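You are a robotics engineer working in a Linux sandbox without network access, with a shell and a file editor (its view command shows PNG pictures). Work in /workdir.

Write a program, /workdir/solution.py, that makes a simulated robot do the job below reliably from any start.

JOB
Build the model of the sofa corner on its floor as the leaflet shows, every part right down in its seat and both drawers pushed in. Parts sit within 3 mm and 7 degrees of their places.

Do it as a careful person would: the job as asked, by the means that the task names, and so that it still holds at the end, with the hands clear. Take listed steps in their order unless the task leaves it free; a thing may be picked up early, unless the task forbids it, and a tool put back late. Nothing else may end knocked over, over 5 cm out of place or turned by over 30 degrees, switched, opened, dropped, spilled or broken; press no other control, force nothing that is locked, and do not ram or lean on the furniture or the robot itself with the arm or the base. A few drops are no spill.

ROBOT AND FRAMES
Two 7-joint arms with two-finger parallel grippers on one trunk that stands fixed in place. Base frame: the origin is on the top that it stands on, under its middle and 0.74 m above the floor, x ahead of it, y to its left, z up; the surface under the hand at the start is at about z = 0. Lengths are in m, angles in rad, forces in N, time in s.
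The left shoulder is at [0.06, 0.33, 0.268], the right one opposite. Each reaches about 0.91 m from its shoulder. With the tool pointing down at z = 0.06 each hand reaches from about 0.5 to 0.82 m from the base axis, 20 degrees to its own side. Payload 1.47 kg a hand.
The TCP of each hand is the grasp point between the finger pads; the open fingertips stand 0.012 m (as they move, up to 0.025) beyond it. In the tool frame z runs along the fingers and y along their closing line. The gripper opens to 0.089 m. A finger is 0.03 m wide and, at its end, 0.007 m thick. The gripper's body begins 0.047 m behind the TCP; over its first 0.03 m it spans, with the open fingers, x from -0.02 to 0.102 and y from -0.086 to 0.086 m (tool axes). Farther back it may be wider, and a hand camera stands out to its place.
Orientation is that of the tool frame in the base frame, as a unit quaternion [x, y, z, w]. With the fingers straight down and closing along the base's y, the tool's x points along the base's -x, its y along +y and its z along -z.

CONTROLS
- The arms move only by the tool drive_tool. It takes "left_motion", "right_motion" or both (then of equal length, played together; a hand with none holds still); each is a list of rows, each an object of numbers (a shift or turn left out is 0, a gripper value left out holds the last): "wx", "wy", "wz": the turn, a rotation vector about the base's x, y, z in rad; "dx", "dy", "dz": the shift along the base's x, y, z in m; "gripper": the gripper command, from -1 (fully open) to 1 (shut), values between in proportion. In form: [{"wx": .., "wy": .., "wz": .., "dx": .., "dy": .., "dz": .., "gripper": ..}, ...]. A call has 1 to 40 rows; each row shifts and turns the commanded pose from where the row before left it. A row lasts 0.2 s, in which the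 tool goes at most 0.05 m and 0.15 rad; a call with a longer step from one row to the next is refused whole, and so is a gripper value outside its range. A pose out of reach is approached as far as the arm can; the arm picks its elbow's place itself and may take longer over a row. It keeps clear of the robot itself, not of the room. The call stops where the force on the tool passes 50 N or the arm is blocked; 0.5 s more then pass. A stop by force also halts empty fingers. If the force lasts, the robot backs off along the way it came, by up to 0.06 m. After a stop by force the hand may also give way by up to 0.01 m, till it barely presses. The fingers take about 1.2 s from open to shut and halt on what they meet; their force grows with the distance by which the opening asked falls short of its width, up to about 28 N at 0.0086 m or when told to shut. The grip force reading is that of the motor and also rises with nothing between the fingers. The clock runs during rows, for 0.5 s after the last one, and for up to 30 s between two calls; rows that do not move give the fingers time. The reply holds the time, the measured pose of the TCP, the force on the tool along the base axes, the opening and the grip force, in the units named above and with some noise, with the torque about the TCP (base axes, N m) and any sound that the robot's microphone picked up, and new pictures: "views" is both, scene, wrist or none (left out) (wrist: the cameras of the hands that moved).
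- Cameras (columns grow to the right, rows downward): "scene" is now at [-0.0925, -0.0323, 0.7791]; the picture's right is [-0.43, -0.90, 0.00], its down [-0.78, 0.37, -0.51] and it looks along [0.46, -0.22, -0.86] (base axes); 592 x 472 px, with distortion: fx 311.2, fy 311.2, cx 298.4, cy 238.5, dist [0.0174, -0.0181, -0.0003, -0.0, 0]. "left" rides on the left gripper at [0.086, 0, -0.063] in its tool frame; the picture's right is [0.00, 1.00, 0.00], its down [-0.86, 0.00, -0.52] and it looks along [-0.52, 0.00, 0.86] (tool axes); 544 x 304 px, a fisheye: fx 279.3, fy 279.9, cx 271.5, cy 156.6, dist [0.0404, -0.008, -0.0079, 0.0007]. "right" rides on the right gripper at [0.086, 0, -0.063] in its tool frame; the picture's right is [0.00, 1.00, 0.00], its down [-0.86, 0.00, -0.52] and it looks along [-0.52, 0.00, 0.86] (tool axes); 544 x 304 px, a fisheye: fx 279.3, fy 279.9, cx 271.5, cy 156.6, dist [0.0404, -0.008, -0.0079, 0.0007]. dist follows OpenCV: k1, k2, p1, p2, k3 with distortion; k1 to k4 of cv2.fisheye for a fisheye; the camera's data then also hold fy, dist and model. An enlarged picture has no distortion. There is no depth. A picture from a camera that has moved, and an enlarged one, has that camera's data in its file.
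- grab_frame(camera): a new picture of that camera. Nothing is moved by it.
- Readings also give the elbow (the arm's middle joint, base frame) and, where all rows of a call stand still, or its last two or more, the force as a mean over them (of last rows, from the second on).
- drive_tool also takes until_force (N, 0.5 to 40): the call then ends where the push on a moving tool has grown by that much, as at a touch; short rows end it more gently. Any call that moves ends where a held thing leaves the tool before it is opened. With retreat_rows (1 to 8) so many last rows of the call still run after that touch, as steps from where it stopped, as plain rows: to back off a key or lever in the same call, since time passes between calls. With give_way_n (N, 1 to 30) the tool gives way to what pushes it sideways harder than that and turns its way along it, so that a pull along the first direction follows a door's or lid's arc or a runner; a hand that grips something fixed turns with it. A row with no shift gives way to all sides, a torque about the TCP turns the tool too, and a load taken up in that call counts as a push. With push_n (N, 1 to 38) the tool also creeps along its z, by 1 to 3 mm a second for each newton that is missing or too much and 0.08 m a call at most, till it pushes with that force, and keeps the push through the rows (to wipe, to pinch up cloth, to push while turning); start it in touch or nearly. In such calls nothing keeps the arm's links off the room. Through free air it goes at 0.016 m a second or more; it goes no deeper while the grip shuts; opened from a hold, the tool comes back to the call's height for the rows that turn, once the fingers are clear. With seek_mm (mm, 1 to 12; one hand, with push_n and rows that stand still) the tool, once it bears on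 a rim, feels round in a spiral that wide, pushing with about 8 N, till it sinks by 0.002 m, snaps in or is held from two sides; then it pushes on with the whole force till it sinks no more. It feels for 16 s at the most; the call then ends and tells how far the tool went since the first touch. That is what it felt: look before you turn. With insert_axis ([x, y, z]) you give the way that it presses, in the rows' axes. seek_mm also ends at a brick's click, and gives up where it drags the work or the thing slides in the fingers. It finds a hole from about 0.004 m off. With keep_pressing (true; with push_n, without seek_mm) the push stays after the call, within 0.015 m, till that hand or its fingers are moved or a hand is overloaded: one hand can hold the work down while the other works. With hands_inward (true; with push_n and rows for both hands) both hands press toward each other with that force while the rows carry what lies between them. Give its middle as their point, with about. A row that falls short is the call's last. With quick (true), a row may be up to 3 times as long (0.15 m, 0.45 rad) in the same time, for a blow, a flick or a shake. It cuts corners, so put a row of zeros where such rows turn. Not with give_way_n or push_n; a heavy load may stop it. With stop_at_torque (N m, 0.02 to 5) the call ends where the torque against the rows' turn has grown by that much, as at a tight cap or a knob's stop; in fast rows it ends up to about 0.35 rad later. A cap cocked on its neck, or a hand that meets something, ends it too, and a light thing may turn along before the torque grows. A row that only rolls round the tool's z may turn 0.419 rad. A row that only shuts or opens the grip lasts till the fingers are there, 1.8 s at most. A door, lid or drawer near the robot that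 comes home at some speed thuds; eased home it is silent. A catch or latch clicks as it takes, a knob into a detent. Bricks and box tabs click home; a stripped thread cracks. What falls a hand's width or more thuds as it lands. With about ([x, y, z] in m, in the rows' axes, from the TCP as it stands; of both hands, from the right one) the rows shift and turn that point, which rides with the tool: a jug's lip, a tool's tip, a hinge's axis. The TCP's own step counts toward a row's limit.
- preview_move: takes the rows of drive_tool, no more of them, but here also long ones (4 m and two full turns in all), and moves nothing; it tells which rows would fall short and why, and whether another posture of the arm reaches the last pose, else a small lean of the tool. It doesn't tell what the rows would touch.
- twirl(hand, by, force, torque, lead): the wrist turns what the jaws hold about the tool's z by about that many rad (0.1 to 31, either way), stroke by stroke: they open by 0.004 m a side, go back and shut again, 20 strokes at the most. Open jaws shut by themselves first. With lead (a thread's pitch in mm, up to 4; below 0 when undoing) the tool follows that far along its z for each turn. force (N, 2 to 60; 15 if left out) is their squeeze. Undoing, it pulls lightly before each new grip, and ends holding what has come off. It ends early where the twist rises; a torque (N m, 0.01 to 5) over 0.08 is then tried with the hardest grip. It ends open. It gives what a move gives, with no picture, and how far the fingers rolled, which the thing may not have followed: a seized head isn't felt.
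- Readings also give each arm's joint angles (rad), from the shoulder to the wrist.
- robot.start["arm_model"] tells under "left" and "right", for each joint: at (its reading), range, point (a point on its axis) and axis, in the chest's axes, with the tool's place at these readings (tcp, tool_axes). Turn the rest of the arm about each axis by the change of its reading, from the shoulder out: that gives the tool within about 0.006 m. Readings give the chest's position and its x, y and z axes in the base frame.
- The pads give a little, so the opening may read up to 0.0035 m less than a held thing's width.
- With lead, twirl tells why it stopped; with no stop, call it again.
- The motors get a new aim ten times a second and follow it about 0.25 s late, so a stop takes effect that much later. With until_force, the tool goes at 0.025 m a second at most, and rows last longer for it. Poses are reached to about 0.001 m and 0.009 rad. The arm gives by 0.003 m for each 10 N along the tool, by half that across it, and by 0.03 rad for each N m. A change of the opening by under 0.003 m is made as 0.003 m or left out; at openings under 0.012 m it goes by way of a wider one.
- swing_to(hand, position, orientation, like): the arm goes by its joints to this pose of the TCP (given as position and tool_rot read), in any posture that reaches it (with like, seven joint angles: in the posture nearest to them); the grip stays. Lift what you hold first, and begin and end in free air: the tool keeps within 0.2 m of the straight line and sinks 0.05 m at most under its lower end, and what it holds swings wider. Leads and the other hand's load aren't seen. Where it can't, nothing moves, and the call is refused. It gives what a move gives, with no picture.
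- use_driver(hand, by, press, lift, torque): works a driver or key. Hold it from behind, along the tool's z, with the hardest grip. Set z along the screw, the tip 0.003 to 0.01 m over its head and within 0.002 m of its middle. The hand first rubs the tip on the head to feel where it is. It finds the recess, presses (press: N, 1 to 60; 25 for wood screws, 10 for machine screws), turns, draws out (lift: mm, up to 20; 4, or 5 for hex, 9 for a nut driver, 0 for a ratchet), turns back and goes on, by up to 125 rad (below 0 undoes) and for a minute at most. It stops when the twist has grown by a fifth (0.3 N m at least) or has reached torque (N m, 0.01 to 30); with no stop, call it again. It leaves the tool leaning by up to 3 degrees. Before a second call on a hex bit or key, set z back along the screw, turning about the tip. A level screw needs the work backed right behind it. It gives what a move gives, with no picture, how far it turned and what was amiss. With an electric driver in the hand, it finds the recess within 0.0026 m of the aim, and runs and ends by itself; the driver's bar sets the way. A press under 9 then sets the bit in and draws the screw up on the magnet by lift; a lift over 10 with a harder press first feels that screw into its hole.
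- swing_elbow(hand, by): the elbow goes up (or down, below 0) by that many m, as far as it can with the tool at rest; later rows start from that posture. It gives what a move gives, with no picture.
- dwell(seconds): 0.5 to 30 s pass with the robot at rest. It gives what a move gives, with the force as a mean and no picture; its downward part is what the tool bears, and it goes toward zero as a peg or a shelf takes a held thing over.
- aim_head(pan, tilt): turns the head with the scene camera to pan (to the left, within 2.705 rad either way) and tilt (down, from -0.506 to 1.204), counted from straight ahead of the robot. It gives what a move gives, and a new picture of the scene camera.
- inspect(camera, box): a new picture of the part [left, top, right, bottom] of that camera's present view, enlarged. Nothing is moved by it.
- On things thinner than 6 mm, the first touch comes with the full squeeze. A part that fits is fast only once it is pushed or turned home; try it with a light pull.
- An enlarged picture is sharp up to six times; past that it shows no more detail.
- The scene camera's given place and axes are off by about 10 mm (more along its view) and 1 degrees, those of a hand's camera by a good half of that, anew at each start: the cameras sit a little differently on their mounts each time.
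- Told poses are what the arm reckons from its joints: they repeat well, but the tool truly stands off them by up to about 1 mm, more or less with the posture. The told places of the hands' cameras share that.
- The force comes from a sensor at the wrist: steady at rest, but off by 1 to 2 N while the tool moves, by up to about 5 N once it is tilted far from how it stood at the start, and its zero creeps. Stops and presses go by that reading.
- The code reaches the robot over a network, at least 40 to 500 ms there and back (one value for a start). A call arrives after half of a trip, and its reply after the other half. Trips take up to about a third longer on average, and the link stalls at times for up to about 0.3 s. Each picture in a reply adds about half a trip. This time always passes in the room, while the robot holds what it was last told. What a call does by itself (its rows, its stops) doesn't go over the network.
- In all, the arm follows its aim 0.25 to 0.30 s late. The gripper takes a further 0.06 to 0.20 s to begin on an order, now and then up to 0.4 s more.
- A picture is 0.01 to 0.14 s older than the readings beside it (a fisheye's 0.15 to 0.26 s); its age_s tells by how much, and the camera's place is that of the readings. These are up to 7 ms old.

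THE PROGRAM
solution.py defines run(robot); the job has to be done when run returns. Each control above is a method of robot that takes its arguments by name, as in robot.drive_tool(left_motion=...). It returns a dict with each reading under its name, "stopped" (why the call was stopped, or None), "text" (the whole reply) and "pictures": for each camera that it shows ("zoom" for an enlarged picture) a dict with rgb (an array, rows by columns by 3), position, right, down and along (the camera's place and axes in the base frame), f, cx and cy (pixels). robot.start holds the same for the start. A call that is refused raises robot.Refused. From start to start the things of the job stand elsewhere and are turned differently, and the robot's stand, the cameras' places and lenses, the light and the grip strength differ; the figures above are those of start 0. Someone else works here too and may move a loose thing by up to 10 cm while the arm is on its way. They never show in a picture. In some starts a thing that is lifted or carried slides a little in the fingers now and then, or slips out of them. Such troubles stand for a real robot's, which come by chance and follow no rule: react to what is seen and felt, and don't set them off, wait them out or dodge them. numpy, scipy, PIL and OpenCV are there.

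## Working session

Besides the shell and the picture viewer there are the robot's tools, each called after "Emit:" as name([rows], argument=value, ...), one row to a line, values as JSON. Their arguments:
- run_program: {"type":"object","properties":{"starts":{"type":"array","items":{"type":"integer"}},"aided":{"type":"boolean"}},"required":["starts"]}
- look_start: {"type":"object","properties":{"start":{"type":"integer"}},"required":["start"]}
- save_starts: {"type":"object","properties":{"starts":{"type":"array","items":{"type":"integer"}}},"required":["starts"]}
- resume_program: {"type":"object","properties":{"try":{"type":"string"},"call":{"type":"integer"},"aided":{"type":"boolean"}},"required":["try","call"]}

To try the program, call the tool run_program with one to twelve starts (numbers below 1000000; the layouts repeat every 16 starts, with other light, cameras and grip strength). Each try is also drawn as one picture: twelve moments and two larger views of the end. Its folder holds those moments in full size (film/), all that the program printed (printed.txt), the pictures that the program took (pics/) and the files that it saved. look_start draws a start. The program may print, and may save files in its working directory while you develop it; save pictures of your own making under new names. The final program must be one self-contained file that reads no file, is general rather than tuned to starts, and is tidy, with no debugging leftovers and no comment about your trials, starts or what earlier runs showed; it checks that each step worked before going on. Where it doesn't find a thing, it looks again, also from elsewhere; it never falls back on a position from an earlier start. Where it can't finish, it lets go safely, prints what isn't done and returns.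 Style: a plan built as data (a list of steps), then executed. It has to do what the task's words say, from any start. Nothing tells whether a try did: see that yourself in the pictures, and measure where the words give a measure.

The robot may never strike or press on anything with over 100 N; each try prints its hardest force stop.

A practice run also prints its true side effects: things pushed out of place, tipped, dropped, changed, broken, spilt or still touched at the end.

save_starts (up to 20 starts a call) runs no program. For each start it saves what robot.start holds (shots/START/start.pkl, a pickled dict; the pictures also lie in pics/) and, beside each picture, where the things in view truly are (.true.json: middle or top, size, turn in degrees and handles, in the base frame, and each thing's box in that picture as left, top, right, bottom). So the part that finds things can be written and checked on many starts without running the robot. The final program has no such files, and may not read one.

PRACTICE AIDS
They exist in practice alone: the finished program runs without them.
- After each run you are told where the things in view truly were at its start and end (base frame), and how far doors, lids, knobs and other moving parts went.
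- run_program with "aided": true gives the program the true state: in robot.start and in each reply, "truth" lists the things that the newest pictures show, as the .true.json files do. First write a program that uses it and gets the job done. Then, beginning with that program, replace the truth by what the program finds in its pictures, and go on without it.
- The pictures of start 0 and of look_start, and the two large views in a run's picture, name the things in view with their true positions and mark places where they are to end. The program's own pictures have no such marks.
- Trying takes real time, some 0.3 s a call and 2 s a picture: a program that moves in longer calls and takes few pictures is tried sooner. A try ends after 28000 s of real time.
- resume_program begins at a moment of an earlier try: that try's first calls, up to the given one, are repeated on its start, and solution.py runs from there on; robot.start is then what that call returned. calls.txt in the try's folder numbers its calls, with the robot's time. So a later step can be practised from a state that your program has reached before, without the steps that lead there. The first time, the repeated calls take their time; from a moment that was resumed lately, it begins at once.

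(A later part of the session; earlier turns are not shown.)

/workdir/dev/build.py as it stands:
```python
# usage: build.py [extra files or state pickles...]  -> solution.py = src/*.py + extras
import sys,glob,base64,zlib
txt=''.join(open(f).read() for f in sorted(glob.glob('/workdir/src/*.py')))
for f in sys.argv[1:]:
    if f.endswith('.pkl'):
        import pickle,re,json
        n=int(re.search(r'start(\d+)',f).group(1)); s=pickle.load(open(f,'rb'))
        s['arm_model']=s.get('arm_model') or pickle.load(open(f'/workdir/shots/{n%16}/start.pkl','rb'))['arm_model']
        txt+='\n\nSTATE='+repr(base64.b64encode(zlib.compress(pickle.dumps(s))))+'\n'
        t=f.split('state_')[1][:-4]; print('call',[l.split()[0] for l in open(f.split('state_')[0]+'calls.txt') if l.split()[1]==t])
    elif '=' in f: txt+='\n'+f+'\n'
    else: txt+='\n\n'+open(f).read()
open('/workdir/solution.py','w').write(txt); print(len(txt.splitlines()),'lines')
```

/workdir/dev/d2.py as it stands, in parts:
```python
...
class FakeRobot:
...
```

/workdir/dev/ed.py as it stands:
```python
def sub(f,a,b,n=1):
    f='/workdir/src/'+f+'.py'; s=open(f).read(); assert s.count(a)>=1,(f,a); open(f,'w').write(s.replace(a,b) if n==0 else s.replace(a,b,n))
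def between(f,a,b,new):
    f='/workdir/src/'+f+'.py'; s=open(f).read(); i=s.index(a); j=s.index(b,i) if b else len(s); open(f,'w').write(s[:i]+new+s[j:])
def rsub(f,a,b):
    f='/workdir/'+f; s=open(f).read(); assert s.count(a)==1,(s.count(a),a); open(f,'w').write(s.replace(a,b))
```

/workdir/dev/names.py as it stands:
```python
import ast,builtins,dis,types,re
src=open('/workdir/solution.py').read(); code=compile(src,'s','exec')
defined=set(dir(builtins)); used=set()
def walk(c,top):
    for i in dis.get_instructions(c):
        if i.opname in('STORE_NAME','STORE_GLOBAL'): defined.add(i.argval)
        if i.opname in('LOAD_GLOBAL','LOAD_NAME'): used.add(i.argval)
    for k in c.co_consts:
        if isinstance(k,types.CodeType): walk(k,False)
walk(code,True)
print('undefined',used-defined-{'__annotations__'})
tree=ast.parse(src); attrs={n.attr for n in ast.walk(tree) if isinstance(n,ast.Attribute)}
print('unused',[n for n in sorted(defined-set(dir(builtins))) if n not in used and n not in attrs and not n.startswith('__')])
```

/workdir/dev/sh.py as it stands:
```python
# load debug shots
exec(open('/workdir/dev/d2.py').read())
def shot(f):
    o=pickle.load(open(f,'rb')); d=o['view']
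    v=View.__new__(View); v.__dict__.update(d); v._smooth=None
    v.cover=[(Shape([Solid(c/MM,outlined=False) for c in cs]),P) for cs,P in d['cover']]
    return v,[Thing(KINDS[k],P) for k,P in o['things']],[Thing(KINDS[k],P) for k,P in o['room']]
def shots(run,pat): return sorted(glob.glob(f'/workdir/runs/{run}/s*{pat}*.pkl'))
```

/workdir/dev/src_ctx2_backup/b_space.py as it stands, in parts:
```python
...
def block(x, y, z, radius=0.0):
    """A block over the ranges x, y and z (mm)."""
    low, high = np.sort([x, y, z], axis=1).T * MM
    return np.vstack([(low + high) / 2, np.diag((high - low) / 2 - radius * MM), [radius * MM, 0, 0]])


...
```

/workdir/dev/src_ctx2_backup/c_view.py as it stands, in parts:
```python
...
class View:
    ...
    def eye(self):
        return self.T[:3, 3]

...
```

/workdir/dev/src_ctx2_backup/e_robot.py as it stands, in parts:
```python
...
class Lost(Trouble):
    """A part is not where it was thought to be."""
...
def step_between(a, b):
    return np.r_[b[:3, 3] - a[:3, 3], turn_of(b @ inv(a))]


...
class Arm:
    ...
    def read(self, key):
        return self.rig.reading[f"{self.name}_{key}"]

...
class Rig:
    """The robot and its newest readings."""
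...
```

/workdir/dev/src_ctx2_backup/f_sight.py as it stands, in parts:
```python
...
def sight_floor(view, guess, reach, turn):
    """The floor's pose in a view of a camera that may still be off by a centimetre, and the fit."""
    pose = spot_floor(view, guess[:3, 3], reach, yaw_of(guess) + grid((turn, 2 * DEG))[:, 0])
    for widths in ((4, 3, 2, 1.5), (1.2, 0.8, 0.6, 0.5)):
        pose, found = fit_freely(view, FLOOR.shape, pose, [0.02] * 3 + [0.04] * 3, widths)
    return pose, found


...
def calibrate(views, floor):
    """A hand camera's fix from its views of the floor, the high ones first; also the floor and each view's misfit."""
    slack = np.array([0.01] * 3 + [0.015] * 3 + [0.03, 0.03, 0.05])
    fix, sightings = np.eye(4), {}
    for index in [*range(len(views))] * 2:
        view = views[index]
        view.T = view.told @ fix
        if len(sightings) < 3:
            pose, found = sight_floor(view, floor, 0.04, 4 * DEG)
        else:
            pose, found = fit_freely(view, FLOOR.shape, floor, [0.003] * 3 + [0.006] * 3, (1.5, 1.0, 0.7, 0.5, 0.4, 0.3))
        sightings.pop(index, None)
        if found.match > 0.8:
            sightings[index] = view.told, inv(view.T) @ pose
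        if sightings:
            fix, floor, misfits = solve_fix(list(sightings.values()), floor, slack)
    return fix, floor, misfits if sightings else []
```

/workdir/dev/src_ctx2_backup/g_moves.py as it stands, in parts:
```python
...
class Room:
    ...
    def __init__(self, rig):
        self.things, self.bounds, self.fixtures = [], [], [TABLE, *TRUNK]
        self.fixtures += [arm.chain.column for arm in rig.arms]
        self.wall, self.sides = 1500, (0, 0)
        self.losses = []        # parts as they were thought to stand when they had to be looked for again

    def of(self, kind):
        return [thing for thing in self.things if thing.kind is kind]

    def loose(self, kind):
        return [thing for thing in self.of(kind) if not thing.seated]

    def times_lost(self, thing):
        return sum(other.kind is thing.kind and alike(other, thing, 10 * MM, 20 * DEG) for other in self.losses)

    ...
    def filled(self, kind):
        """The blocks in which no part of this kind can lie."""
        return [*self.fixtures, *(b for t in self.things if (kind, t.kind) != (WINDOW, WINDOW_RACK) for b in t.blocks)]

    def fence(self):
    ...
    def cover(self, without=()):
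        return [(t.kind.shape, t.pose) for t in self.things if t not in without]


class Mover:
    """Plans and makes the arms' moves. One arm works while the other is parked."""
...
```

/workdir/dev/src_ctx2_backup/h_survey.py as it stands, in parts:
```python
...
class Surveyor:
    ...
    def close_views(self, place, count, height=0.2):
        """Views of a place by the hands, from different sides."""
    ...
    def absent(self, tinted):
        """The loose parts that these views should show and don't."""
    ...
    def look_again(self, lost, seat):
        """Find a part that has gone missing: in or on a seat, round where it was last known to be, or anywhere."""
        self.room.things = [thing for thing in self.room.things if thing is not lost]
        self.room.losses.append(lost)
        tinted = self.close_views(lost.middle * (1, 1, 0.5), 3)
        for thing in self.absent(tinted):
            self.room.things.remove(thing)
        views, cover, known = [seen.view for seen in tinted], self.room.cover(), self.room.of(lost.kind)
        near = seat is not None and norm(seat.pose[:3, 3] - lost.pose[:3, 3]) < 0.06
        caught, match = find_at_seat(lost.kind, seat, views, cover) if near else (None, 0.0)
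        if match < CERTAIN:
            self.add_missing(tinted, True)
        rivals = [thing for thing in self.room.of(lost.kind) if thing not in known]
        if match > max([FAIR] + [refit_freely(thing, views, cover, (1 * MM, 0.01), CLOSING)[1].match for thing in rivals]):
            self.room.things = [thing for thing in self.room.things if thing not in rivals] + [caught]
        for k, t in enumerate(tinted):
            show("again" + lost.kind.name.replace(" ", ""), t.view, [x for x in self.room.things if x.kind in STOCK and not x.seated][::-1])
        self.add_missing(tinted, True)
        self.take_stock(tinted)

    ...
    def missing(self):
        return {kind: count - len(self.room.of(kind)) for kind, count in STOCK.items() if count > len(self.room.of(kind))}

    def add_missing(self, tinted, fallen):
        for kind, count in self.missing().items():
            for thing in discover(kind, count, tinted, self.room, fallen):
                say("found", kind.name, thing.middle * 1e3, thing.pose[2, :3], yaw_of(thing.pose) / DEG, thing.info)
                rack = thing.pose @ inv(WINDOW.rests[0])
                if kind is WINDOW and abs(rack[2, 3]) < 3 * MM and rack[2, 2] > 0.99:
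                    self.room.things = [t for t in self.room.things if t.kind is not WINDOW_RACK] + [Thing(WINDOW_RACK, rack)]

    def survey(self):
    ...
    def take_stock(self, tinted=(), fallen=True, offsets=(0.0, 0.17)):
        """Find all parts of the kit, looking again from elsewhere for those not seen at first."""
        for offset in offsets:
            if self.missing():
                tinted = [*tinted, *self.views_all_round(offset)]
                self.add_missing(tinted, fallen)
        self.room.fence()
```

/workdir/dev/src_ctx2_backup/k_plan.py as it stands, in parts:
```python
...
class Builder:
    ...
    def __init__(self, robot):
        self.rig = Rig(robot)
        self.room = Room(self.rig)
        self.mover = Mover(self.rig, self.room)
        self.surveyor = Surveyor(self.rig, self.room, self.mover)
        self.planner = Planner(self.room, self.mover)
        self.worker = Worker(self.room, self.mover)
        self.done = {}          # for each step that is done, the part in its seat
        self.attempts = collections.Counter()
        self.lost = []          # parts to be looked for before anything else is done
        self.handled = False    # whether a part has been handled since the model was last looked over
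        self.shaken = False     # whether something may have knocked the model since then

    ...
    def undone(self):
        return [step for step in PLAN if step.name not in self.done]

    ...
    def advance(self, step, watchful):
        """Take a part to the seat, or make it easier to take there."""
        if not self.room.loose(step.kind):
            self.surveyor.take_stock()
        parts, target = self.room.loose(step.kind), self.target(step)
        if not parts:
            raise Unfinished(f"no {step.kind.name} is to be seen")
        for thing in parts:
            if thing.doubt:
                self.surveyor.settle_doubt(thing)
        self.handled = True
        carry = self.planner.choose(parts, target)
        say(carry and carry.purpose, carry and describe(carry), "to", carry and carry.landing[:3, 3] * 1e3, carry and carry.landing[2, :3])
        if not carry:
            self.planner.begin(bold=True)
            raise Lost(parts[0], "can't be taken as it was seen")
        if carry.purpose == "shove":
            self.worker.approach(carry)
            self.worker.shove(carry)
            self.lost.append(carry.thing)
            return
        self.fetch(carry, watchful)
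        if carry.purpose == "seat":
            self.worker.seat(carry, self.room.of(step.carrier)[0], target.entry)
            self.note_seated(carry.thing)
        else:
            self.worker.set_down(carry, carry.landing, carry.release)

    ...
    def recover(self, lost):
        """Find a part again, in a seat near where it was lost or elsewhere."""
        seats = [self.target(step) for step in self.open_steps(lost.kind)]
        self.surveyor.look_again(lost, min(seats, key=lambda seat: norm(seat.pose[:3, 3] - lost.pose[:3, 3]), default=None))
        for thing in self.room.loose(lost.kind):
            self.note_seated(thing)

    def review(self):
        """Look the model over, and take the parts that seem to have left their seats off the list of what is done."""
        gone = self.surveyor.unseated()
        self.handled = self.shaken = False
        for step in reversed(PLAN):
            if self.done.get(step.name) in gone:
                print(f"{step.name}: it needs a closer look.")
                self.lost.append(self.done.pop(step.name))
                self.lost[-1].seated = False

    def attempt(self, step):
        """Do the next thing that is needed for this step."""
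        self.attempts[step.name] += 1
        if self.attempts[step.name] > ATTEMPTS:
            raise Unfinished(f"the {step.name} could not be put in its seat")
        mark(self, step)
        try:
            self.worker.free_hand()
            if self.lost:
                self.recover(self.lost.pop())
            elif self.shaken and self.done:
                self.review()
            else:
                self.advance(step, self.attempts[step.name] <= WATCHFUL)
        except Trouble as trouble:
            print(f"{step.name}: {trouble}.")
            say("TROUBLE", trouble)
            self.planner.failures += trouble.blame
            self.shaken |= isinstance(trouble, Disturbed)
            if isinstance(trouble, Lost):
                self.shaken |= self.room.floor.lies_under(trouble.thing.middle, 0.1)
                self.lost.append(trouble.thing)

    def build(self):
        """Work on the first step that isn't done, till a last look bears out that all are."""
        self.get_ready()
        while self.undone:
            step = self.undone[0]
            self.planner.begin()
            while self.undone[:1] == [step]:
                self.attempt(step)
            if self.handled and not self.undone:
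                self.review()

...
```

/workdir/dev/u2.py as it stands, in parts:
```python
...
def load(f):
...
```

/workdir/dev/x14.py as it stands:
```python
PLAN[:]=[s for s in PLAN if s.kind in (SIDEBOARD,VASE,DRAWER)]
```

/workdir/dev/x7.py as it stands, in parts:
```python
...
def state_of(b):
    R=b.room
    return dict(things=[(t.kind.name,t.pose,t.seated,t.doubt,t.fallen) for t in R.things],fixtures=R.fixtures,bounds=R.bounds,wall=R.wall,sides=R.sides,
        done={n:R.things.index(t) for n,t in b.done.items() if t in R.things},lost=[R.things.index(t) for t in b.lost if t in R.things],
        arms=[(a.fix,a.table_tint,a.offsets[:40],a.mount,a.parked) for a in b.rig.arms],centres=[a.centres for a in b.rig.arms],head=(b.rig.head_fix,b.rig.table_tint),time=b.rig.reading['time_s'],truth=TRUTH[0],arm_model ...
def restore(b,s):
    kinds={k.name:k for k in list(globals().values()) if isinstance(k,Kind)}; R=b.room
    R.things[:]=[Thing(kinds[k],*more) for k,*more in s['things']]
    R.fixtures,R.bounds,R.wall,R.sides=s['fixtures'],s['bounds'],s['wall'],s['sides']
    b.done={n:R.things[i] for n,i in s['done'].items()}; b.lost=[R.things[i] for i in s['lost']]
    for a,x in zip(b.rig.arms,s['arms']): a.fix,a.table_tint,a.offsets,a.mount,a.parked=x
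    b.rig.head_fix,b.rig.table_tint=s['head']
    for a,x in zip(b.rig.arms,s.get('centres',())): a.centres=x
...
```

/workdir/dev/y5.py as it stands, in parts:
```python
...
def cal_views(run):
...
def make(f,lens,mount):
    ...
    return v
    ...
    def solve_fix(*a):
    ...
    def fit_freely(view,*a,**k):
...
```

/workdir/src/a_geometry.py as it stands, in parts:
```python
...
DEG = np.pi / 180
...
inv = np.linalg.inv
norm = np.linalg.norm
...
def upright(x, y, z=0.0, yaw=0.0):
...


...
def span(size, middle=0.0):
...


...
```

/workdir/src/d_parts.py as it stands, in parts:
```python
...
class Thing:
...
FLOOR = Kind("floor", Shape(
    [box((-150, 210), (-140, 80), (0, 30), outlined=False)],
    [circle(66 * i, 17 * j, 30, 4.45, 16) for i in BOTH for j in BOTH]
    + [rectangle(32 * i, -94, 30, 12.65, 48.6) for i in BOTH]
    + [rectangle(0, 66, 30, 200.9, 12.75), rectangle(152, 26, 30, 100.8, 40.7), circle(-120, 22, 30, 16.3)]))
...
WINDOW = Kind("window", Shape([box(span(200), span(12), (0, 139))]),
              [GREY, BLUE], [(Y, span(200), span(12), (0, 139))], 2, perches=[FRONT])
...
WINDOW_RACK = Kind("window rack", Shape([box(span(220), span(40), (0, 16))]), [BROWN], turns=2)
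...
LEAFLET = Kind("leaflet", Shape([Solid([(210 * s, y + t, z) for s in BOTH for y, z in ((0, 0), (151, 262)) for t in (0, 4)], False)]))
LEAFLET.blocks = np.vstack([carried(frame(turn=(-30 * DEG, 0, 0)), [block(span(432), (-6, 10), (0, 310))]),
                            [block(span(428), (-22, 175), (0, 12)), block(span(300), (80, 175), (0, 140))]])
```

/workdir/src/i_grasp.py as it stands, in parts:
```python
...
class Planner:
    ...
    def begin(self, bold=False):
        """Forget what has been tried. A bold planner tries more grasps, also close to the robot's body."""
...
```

View /workdir/pics/m.png

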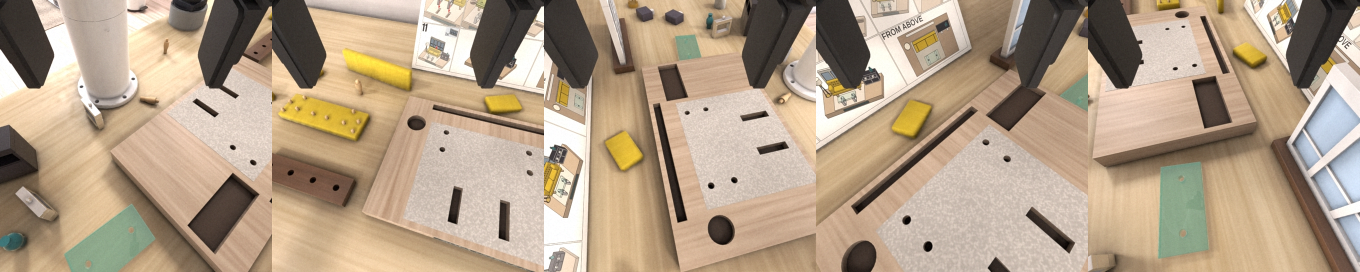

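```bash
cd /workdir && python - <<'E'
exec(open('/workdir/dev/ed.py').read())
between('f_sight','''    for index in [*range(len(views))] * 2:''',None,'''    for index in [*range(len(views))] * 3:
        view = views[index]
        view.T = view.told @ fix
        fits = [fit_freely(view, FLOOR.shape, floor, [0.003] * 3 + [0.006] * 3, (1.5, 1.0, 0.7, 0.5, 0.4, 0.3))]
        if fits[0][1].match < 0.96:
            fits.append(sight_floor(view, floor, 0.04, 4 * DEG))
        pose, found = max(fits, key=lambda pair: pair[1].match)
        sightings.pop(index, None)
        if found.match > 0.9:
            sightings[index] = view.told, inv(view.T) @ pose
        if sightings:
            fix, floor, misfits = solve_fix(list(sightings.values()), floor, slack)
    return fix, floor, misfits if sightings else []
''')
sub('f_sight','''from its views of the floor, the high ones first; also''','''from its views of the floor; also''')
E
cat > dev/y6.py <<'E'
exec(open('/workdir/dev/y5.py').read().split("if __name__")[0])
rng=np.random.default_rng(int(sys.argv[1]))
for run in sys.argv[2:]:
    L=cal_views(run); n=int(run.split('start')[1])
    rig=Rig(FakeRobot(n))
    st=pickle.load(open(sorted(glob.glob(f'runs/{run}/state_*.pkl'))[0],'rb'))
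    floor=st['things'][0][1]
    cnt={l.split()[0]:int(l.split()[1]) for l in open(f'runs/{run}/printed.txt') if l.split()[:1] in(['left'],['right']) and l.split()[1].isdigit()}
    k=0; out=[]
    for name,c in cnt.items():
        a=name=='right'
        views=[make(f,None,st['arms'][a][3]) for _,f in L[k:k+c]]; k+=c
        M=[]
        _f=fit_freely
        g=floor@upright(*rng.normal(0,0.008,2),0,rng.normal(0,0.01))
        t0=time.time(); fix,fl,mis=calibrate(views,g)
        for v in views:
            v.T=v.told@fix; M.append(fit_freely(v,FLOOR.shape,fl,[0.003]*3+[0.006]*3,(1.5,1.0,0.7,0.5,0.4,0.3))[1].match)
        d=step_between(st['arms'][a][0],fix)*1e3
        out.append(f'{name[0]} {len(mis)}/{c} mis {max(mis,default=9)*1e3:.2f} minM {min(M):.2f} d {norm(d[:3]):.2f} {norm(d[3:]):.1f} {time.time()-t0:.0f}s')
    print(run,*out,sep=' | ',flush=True)
E
(python dev/y6.py 1 $(cd runs; ls -d 040_start3[1-9] 041_start42) > /tmp/a.txt 2>&1 & python dev/y6.py 2 $(cd runs; ls -d 041_start* 040_start4*) > /tmp/b.txt 2>&1; wait); cat /tmp/a.txt /tmp/b.txt
```

```text
040_start31 | l 5/5 mis 0.28 minM 0.94 d 0.26 0.4 1s | r 5/5 mis 0.42 minM 1.00 d 0.16 0.2 1s
040_start32 | l 5/5 mis 0.78 minM 1.00 d 0.16 0.3 1s | r 5/5 mis 0.34 minM 0.99 d 0.18 0.9 1s
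040_start33 | l 5/5 mis 0.51 minM 1.00 d 0.17 0.1 1s | r 5/5 mis 0.36 minM 1.00 d 0.21 0.8 1s
040_start34 | l 5/5 mis 0.43 minM 1.00 d 0.64 0.7 1s | r 5/5 mis 0.98 minM 1.00 d 0.06 0.6 1s
040_start35 | l 5/5 mis 0.33 minM 0.98 d 0.21 1.0 1s | r 5/5 mis 0.40 minM 0.99 d 0.24 0.8 1s
040_start36 | r 6/6 mis 0.52 minM 1.00 d 0.16 0.4 1s | l 5/5 mis 0.47 minM 0.99 d 0.20 1.2 1s
040_start37 | l 5/5 mis 0.41 minM 1.00 d 0.21 1.2 1s | r 4/4 mis 0.52 minM 1.00 d 0.09 0.3 0s
040_start38 | l 5/5 mis 0.22 minM 1.00 d 0.09 0.3 1s | r 5/5 mis 0.77 minM 1.00 d 0.19 0.5 1s
040_start39 | l 5/5 mis 0.54 minM 1.00 d 0.09 0.3 1s | r 5/5 mis 0.33 minM 0.99 d 2.84 5.3 1s
041_start42 | l 5/5 mis 0.42 minM 1.00 d 0.08 1.8 1s | r 5/5 mis 0.77 minM 1.00 d 7.48 7.4 1s
040_start40 | l 5/5 mis 0.36 minM 0.99 d 0.11 0.7 1s | r 4/4 mis 0.40 minM 1.00 d 0.17 0.6 0s
040_start41 | l 5/5 mis 0.29 minM 0.99 d 0.19 0.7 1s | r 5/5 mis 0.52 minM 1.00 d 0.13 0.5 1s
040_start42 | l 5/5 mis 0.37 minM 1.00 d 0.21 0.4 1s | r 5/5 mis 0.59 minM 1.00 d 0.26 1.1 1s
041_start31 | l 5/5 mis 0.40 minM 0.97 d 0.09 0.4 1s | r 5/5 mis 0.36 minM 1.00 d 0.19 0.7 1s
041_start33 | l 5/5 mis 0.40 minM 1.00 d 0.12 0.2 1s | r 5/5 mis 0.47 minM 1.00 d 0.38 1.6 1s
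041_start34 | l 5/5 mis 0.39 minM 1.00 d 0.66 0.7 1s | r 5/5 mis 0.36 minM 1.00 d 0.22 1.4 1s
041_start37 | l 5/5 mis 0.52 minM 1.00 d 0.14 0.5 1s | r 4/4 mis 0.46 minM 1.00 d 0.19 0.7 0s
041_start38 | l 5/5 mis 0.18 minM 1.00 d 0.22 1.4 1s | r 5/5 mis 0.74 minM 1.00 d 0.07 0.2 1s
041_start39 | l 5/5 mis 0.40 minM 0.98 d 0.28 0.9 1s | r 5/5 mis 0.44 minM 0.99 d 2.85 5.2 1s
041_start40 | l 5/5 mis 0.25 minM 0.99 d 0.41 1.1 1s | r 4/4 mis 0.52 minM 1.00 d 0.81 3.0 0s
041_start42 | l 5/5 mis 0.42 minM 1.00 d 0.08 1.8 1s | r 5/5 mis 0.78 minM 1.00 d 7.47 7.4 1s
```

```bash
cd /workdir && cat > dev/y7.py <<'E'
exec(open('/workdir/dev/y5.py').read().split("if __name__")[0])
rng=np.random.default_rng(int(sys.argv[1]))
for run in sys.argv[2:]:
    L=cal_views(run); n=int(run.split('start')[1])
    st=pickle.load(open(sorted(glob.glob(f'runs/{run}/state_*.pkl'))[0],'rb'))
    floor=st['things'][0][1]
    cnt={l.split()[0]:int(l.split()[1]) for l in open(f'runs/{run}/printed.txt') if l.split()[:1] in(['left'],['right']) and l.split()[1].isdigit()}
    k=0; out=[]
    for name,c in cnt.items():
        a=name=='right'
        views=[make(f,None,st['arms'][a][3]) for _,f in L[k:k+c]]; k+=c
        D=[];M=[]
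        for rep in range(5):
            g=floor@upright(*rng.normal(0,0.008,2),0,rng.normal(0,0.01))
            fix,fl,mis=calibrate(views,g); D.append(step_between(np.eye(4),fix)*1e3); M.append(np.mean(mis)*1e3)
        D=np.array(D); E=D-np.median(D,0)
        out.append(f'{name[0]} {np.median(D,0).round(1)} dev {norm(E[:,:3],axis=1).max():.2f} {norm(E[:,3:],axis=1).max():.1f} mis {min(M):.2f}-{max(M):.2f}')
    print(run[4:],*out,sep=' | ',flush=True)
E
(python dev/y7.py 1 $(cd runs; ls -d 040_start3[1-9] ) > /tmp/a.txt 2>&1 & python dev/y7.py 2 $(cd runs; ls -d 041_start* ) > /tmp/b.txt 2>&1; wait); cat /tmp/a.txt /tmp/b.txt
```

```text
start31 | l [  1.3   6.5  -2.1 -10.9   8.8   3. ] dev 0.02 0.0 mis 0.21-0.21 | r [-7.8 -5.5 -1.4 -2.8 -1.1  9.2] dev 0.02 0.1 mis 0.27-0.27
start32 | l [ 1.1 -2.9 -9.4  1.2 -3.7 -1.8] dev 0.00 0.0 mis 0.47-0.47 | r [ 0.2 -4.5  6.1 -5.7  2.9  8.6] dev 0.07 0.3 mis 0.29-0.30
start33 | l [-5.3  0.8  0.3 -3.1  7.8 -6.9] dev 0.09 0.3 mis 0.32-0.32 | r [-5.6 -0.3  2.1 -3.5 -6.7 -1.4] dev 0.00 0.0 mis 0.23-0.23
start34 | l [  3.6   8.1  -1.3  -1.3  -3.1 -13. ] dev 0.00 0.0 mis 0.28-0.28 | r [-1.8 -2.7 -5.6 -8.9 -7.5  4.5] dev 0.06 0.3 mis 0.37-0.37
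start35 | l [-2.8 -2.2 -2.   5.3  0.3 -6.3] dev 0.04 0.1 mis 0.21-0.21 | r [-2.5 -0.  13.3  0.7  4.  16.3] dev 0.06 0.4 mis 0.27-0.27
start36 | r [-3.6  3.1  0.4 -0.9 -1.1  8.2] dev 0.00 0.0 mis 0.33-0.33 | l [ 0.8 -1.7  6.3  2.6  5.6 -2.3] dev 0.05 0.4 mis 0.38-0.39
start37 | l [ 2.3 -4.   8.7  4.5  8.  13.3] dev 0.06 0.2 mis 0.33-0.33 | r [ -2.5  -0.8   1.3   9.6   0.3 -10.2] dev 0.27 0.9 mis 0.27-0.28
start38 | l [ 3.3 -0.3 -3.4  4.   0.3 -0.7] dev 0.02 0.1 mis 0.17-0.17 | r [ 3.3 -3.4 -6.9 -4.6  5.  -0.1] dev 0.00 0.0 mis 0.33-0.33
start39 | l [ 1.  -0.5 -1.6  0.1  7.4  1.4] dev 0.02 0.1 mis 0.27-0.27 | r [  1.1  -4.5 -17.   -5.7  -2.5   7.9] dev 0.00 0.0 mis 0.21-0.22
start31 | l [  1.1   6.6  -2.3 -10.9  10.    3.7] dev 0.00 0.0 mis 0.27-0.28 | r [-7.8 -5.6 -1.2 -2.7 -0.8  8.1] dev 0.00 0.0 mis 0.23-0.23
start33 | l [-5.3  0.8  0.2 -3.3  8.  -6.4] dev 0.00 0.0 mis 0.28-0.28 | r [-5.7 -0.6  2.  -3.6 -6.3 -3.2] dev 0.03 0.1 mis 0.31-0.31
start34 | l [  3.8   8.1  -1.4  -1.2  -3.8 -12.3] dev 0.07 0.3 mis 0.28-0.28 | r [-1.9 -2.6 -5.5 -8.6 -7.   4.2] dev 0.00 0.0 mis 0.26-0.26
start37 | l [ 2.6 -3.6  8.5  5.8  7.2 12.5] dev 0.02 0.1 mis 0.33-0.33 | r [-2.7 -0.9  1.4  9.2  0.6 -9.5] dev 0.30 0.9 mis 0.33-0.33
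start38 | l [ 3.4 -0.5 -3.4  3.5 -0.3 -0.4] dev 0.02 0.1 mis 0.16-0.16 | r [ 3.5 -3.3 -6.8 -4.5  4.4  0.3] dev 0.00 0.0 mis 0.36-0.36
start39 | l [ 0.9 -0.2 -1.5  0.4  7.8 -0.3] dev 0.02 0.1 mis 0.23-0.23 | r [  1.   -4.5 -17.   -6.1  -3.2   9.4] dev 0.00 0.0 mis 0.26-0.26
start40 | l [ 2.6  4.2 -7.2 -1.3 -7.5  3. ] dev 0.00 0.0 mis 0.16-0.16 | r [ 1.3 -1.2 -2.2 -1.  -1.6  3.3] dev 0.03 0.1 mis 0.37-0.38
start42 | l [ 1.6 -1.1  5.8  8.  -1.3 -2.2] dev 0.23 0.8 mis 0.22-0.24 | r [-6.3 -3.5  1.8 -6.4  3.5  1. ] dev 0.03 0.1 mis 0.43-0.44
```

```bash
cd /workdir && python - <<'E'
exec(open('/workdir/dev/ed.py').read())
sub('d_parts','block(span(428), (-22, 175), (0, 12))','block(span(428), (-10, 175), (0, 12))')
sub('g_moves','''        self.losses = []        # parts as they were thought to stand when they had to be looked for again
''','''        self.sought = []        # parts that have to be looked for again
        self.losses = []        # parts as they were thought to stand when they were looked for

    def forget(self, things):
        self.things = [thing for thing in self.things if thing not in things]
        self.sought = [thing for thing in self.sought if thing not in things]
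''')
sub('g_moves','''        return [*self.fixtures, *(b for t in self.things if (kind, t.kind) != (WINDOW, WINDOW_RACK) for b in t.blocks)]
''','''        left_out = self.sought + self.of(LEAFLET) + self.of(WINDOW_RACK) * (kind is WINDOW)
        return [*self.fixtures, *(b for t in self.things if t not in left_out for b in t.blocks)]
''')
sub('g_moves','''for t in self.things if t not in without]


class Mover''','''for t in self.things if t not in without and t not in self.sought]


class Mover''')
sub('h_survey','''        self.room.things = [thing for thing in self.room.things if thing is not lost]
        self.room.losses.append(lost)
        tinted = self.close_views(lost.middle * (1, 1, 0.5), 3)
        for thing in self.absent(tinted):
            self.room.things.remove(thing)
''','''        self.room.forget([lost])
        self.room.losses.append(lost)
        tinted = self.close_views(lost.middle * (1, 1, 0.5), 3)
        self.room.forget(self.absent(tinted))
''')
sub('h_survey','''            self.room.things = [thing for thing in self.room.things if thing not in rivals] + [caught]
''','''            self.room.forget(rivals)
            self.room.things.append(caught)
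''')
sub('h_survey','''                    self.room.things = [t for t in self.room.things if t.kind is not WINDOW_RACK] + [Thing(WINDOW_RACK, rack)]
''','''                    self.room.forget(self.room.of(WINDOW_RACK))
                    self.room.things.append(Thing(WINDOW_RACK, rack))
''')
sub('k_plan','''        self.lost = []          # parts to be looked for before anything else is done
''','')
sub('k_plan','''        if not self.room.loose(step.kind):
            self.surveyor.take_stock()
        parts, target = self.room.loose(step.kind), self.target(step)
''','''        parts, target = self.room.loose(step.kind), self.target(step)
        if step.kind in self.surveyor.missing() and self.room.times_lost(Thing(step.kind, target.pose)) == 0:
            raise Lost(Thing(step.kind, target.pose), "is missing, unless it is in its seat")
''')
sub('k_plan','''                self.lost.append(self.done.pop(step.name))
                self.lost[-1].seated = False
''','''                self.done[step.name].seated = False
                self.room.sought.append(self.done.pop(step.name))
''')
sub('k_plan','''            if self.lost:
                self.recover(self.lost.pop())
''','''            if self.room.sought:
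                self.recover(self.room.sought[-1])
''')
sub('k_plan','self.lost.append(','self.room.sought.append(',0)
rsub('dev/x7.py','for t in b.lost if','for t in R.sought if')
rsub('dev/x7.py','b.lost=[','R.sought=[')
E
grep -n "lost" src/k_plan.py dev/x10.py dev/u2.py | head -20
```

```text
src/k_plan.py:94:        if step.kind in self.surveyor.missing() and self.room.times_lost(Thing(step.kind, target.pose)) == 0:
src/k_plan.py:126:    def recover(self, lost):
src/k_plan.py:127:        """Find a part again, in a seat near where it was lost or elsewhere."""
src/k_plan.py:128:        seats = [self.target(step) for step in self.open_steps(lost.kind)]
src/k_plan.py:129:        self.surveyor.look_again(lost, min(seats, key=lambda seat: norm(seat.pose[:3, 3] - lost.pose[:3, 3]), default=None))
src/k_plan.py:130:        for thing in self.room.loose(lost.kind):
dev/x10.py:37:        print('GAVE UP',step.name,e); say('GAVEUP',step.name,e); self.lost.clear(); self.done[step.name]=Skipped()
```

```bash
cd /workdir && python - <<'E'
exec(open('/workdir/dev/ed.py').read())
sub('k_plan','''        parts, target = self.room.loose(step.kind), self.target(step)
        if step.kind in self.surveyor.missing() and self.room.times_lost(Thing(step.kind, target.pose)) == 0:
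            raise Lost(Thing(step.kind, target.pose), "is missing, unless it is in its seat")
''','''        if not self.room.loose(step.kind):
            self.surveyor.take_stock()
        parts, target = self.room.loose(step.kind), self.target(step)
''')
sub('k_plan','''            self.planner.begin()
            while self.undone[:1]''','''            self.planner.begin()
            if step.kind in self.surveyor.missing():
                self.room.sought.append(Thing(step.kind, self.target(step).pose))
            while self.undone[:1]''')
rsub('dev/x10.py','self.lost.clear()','self.room.sought.clear()')
E
python dev/build.py dev/x7.py dev/x14.py && python dev/names.py
```

```text
2660 lines
undefined {'STATE'}
unused ['run']
```

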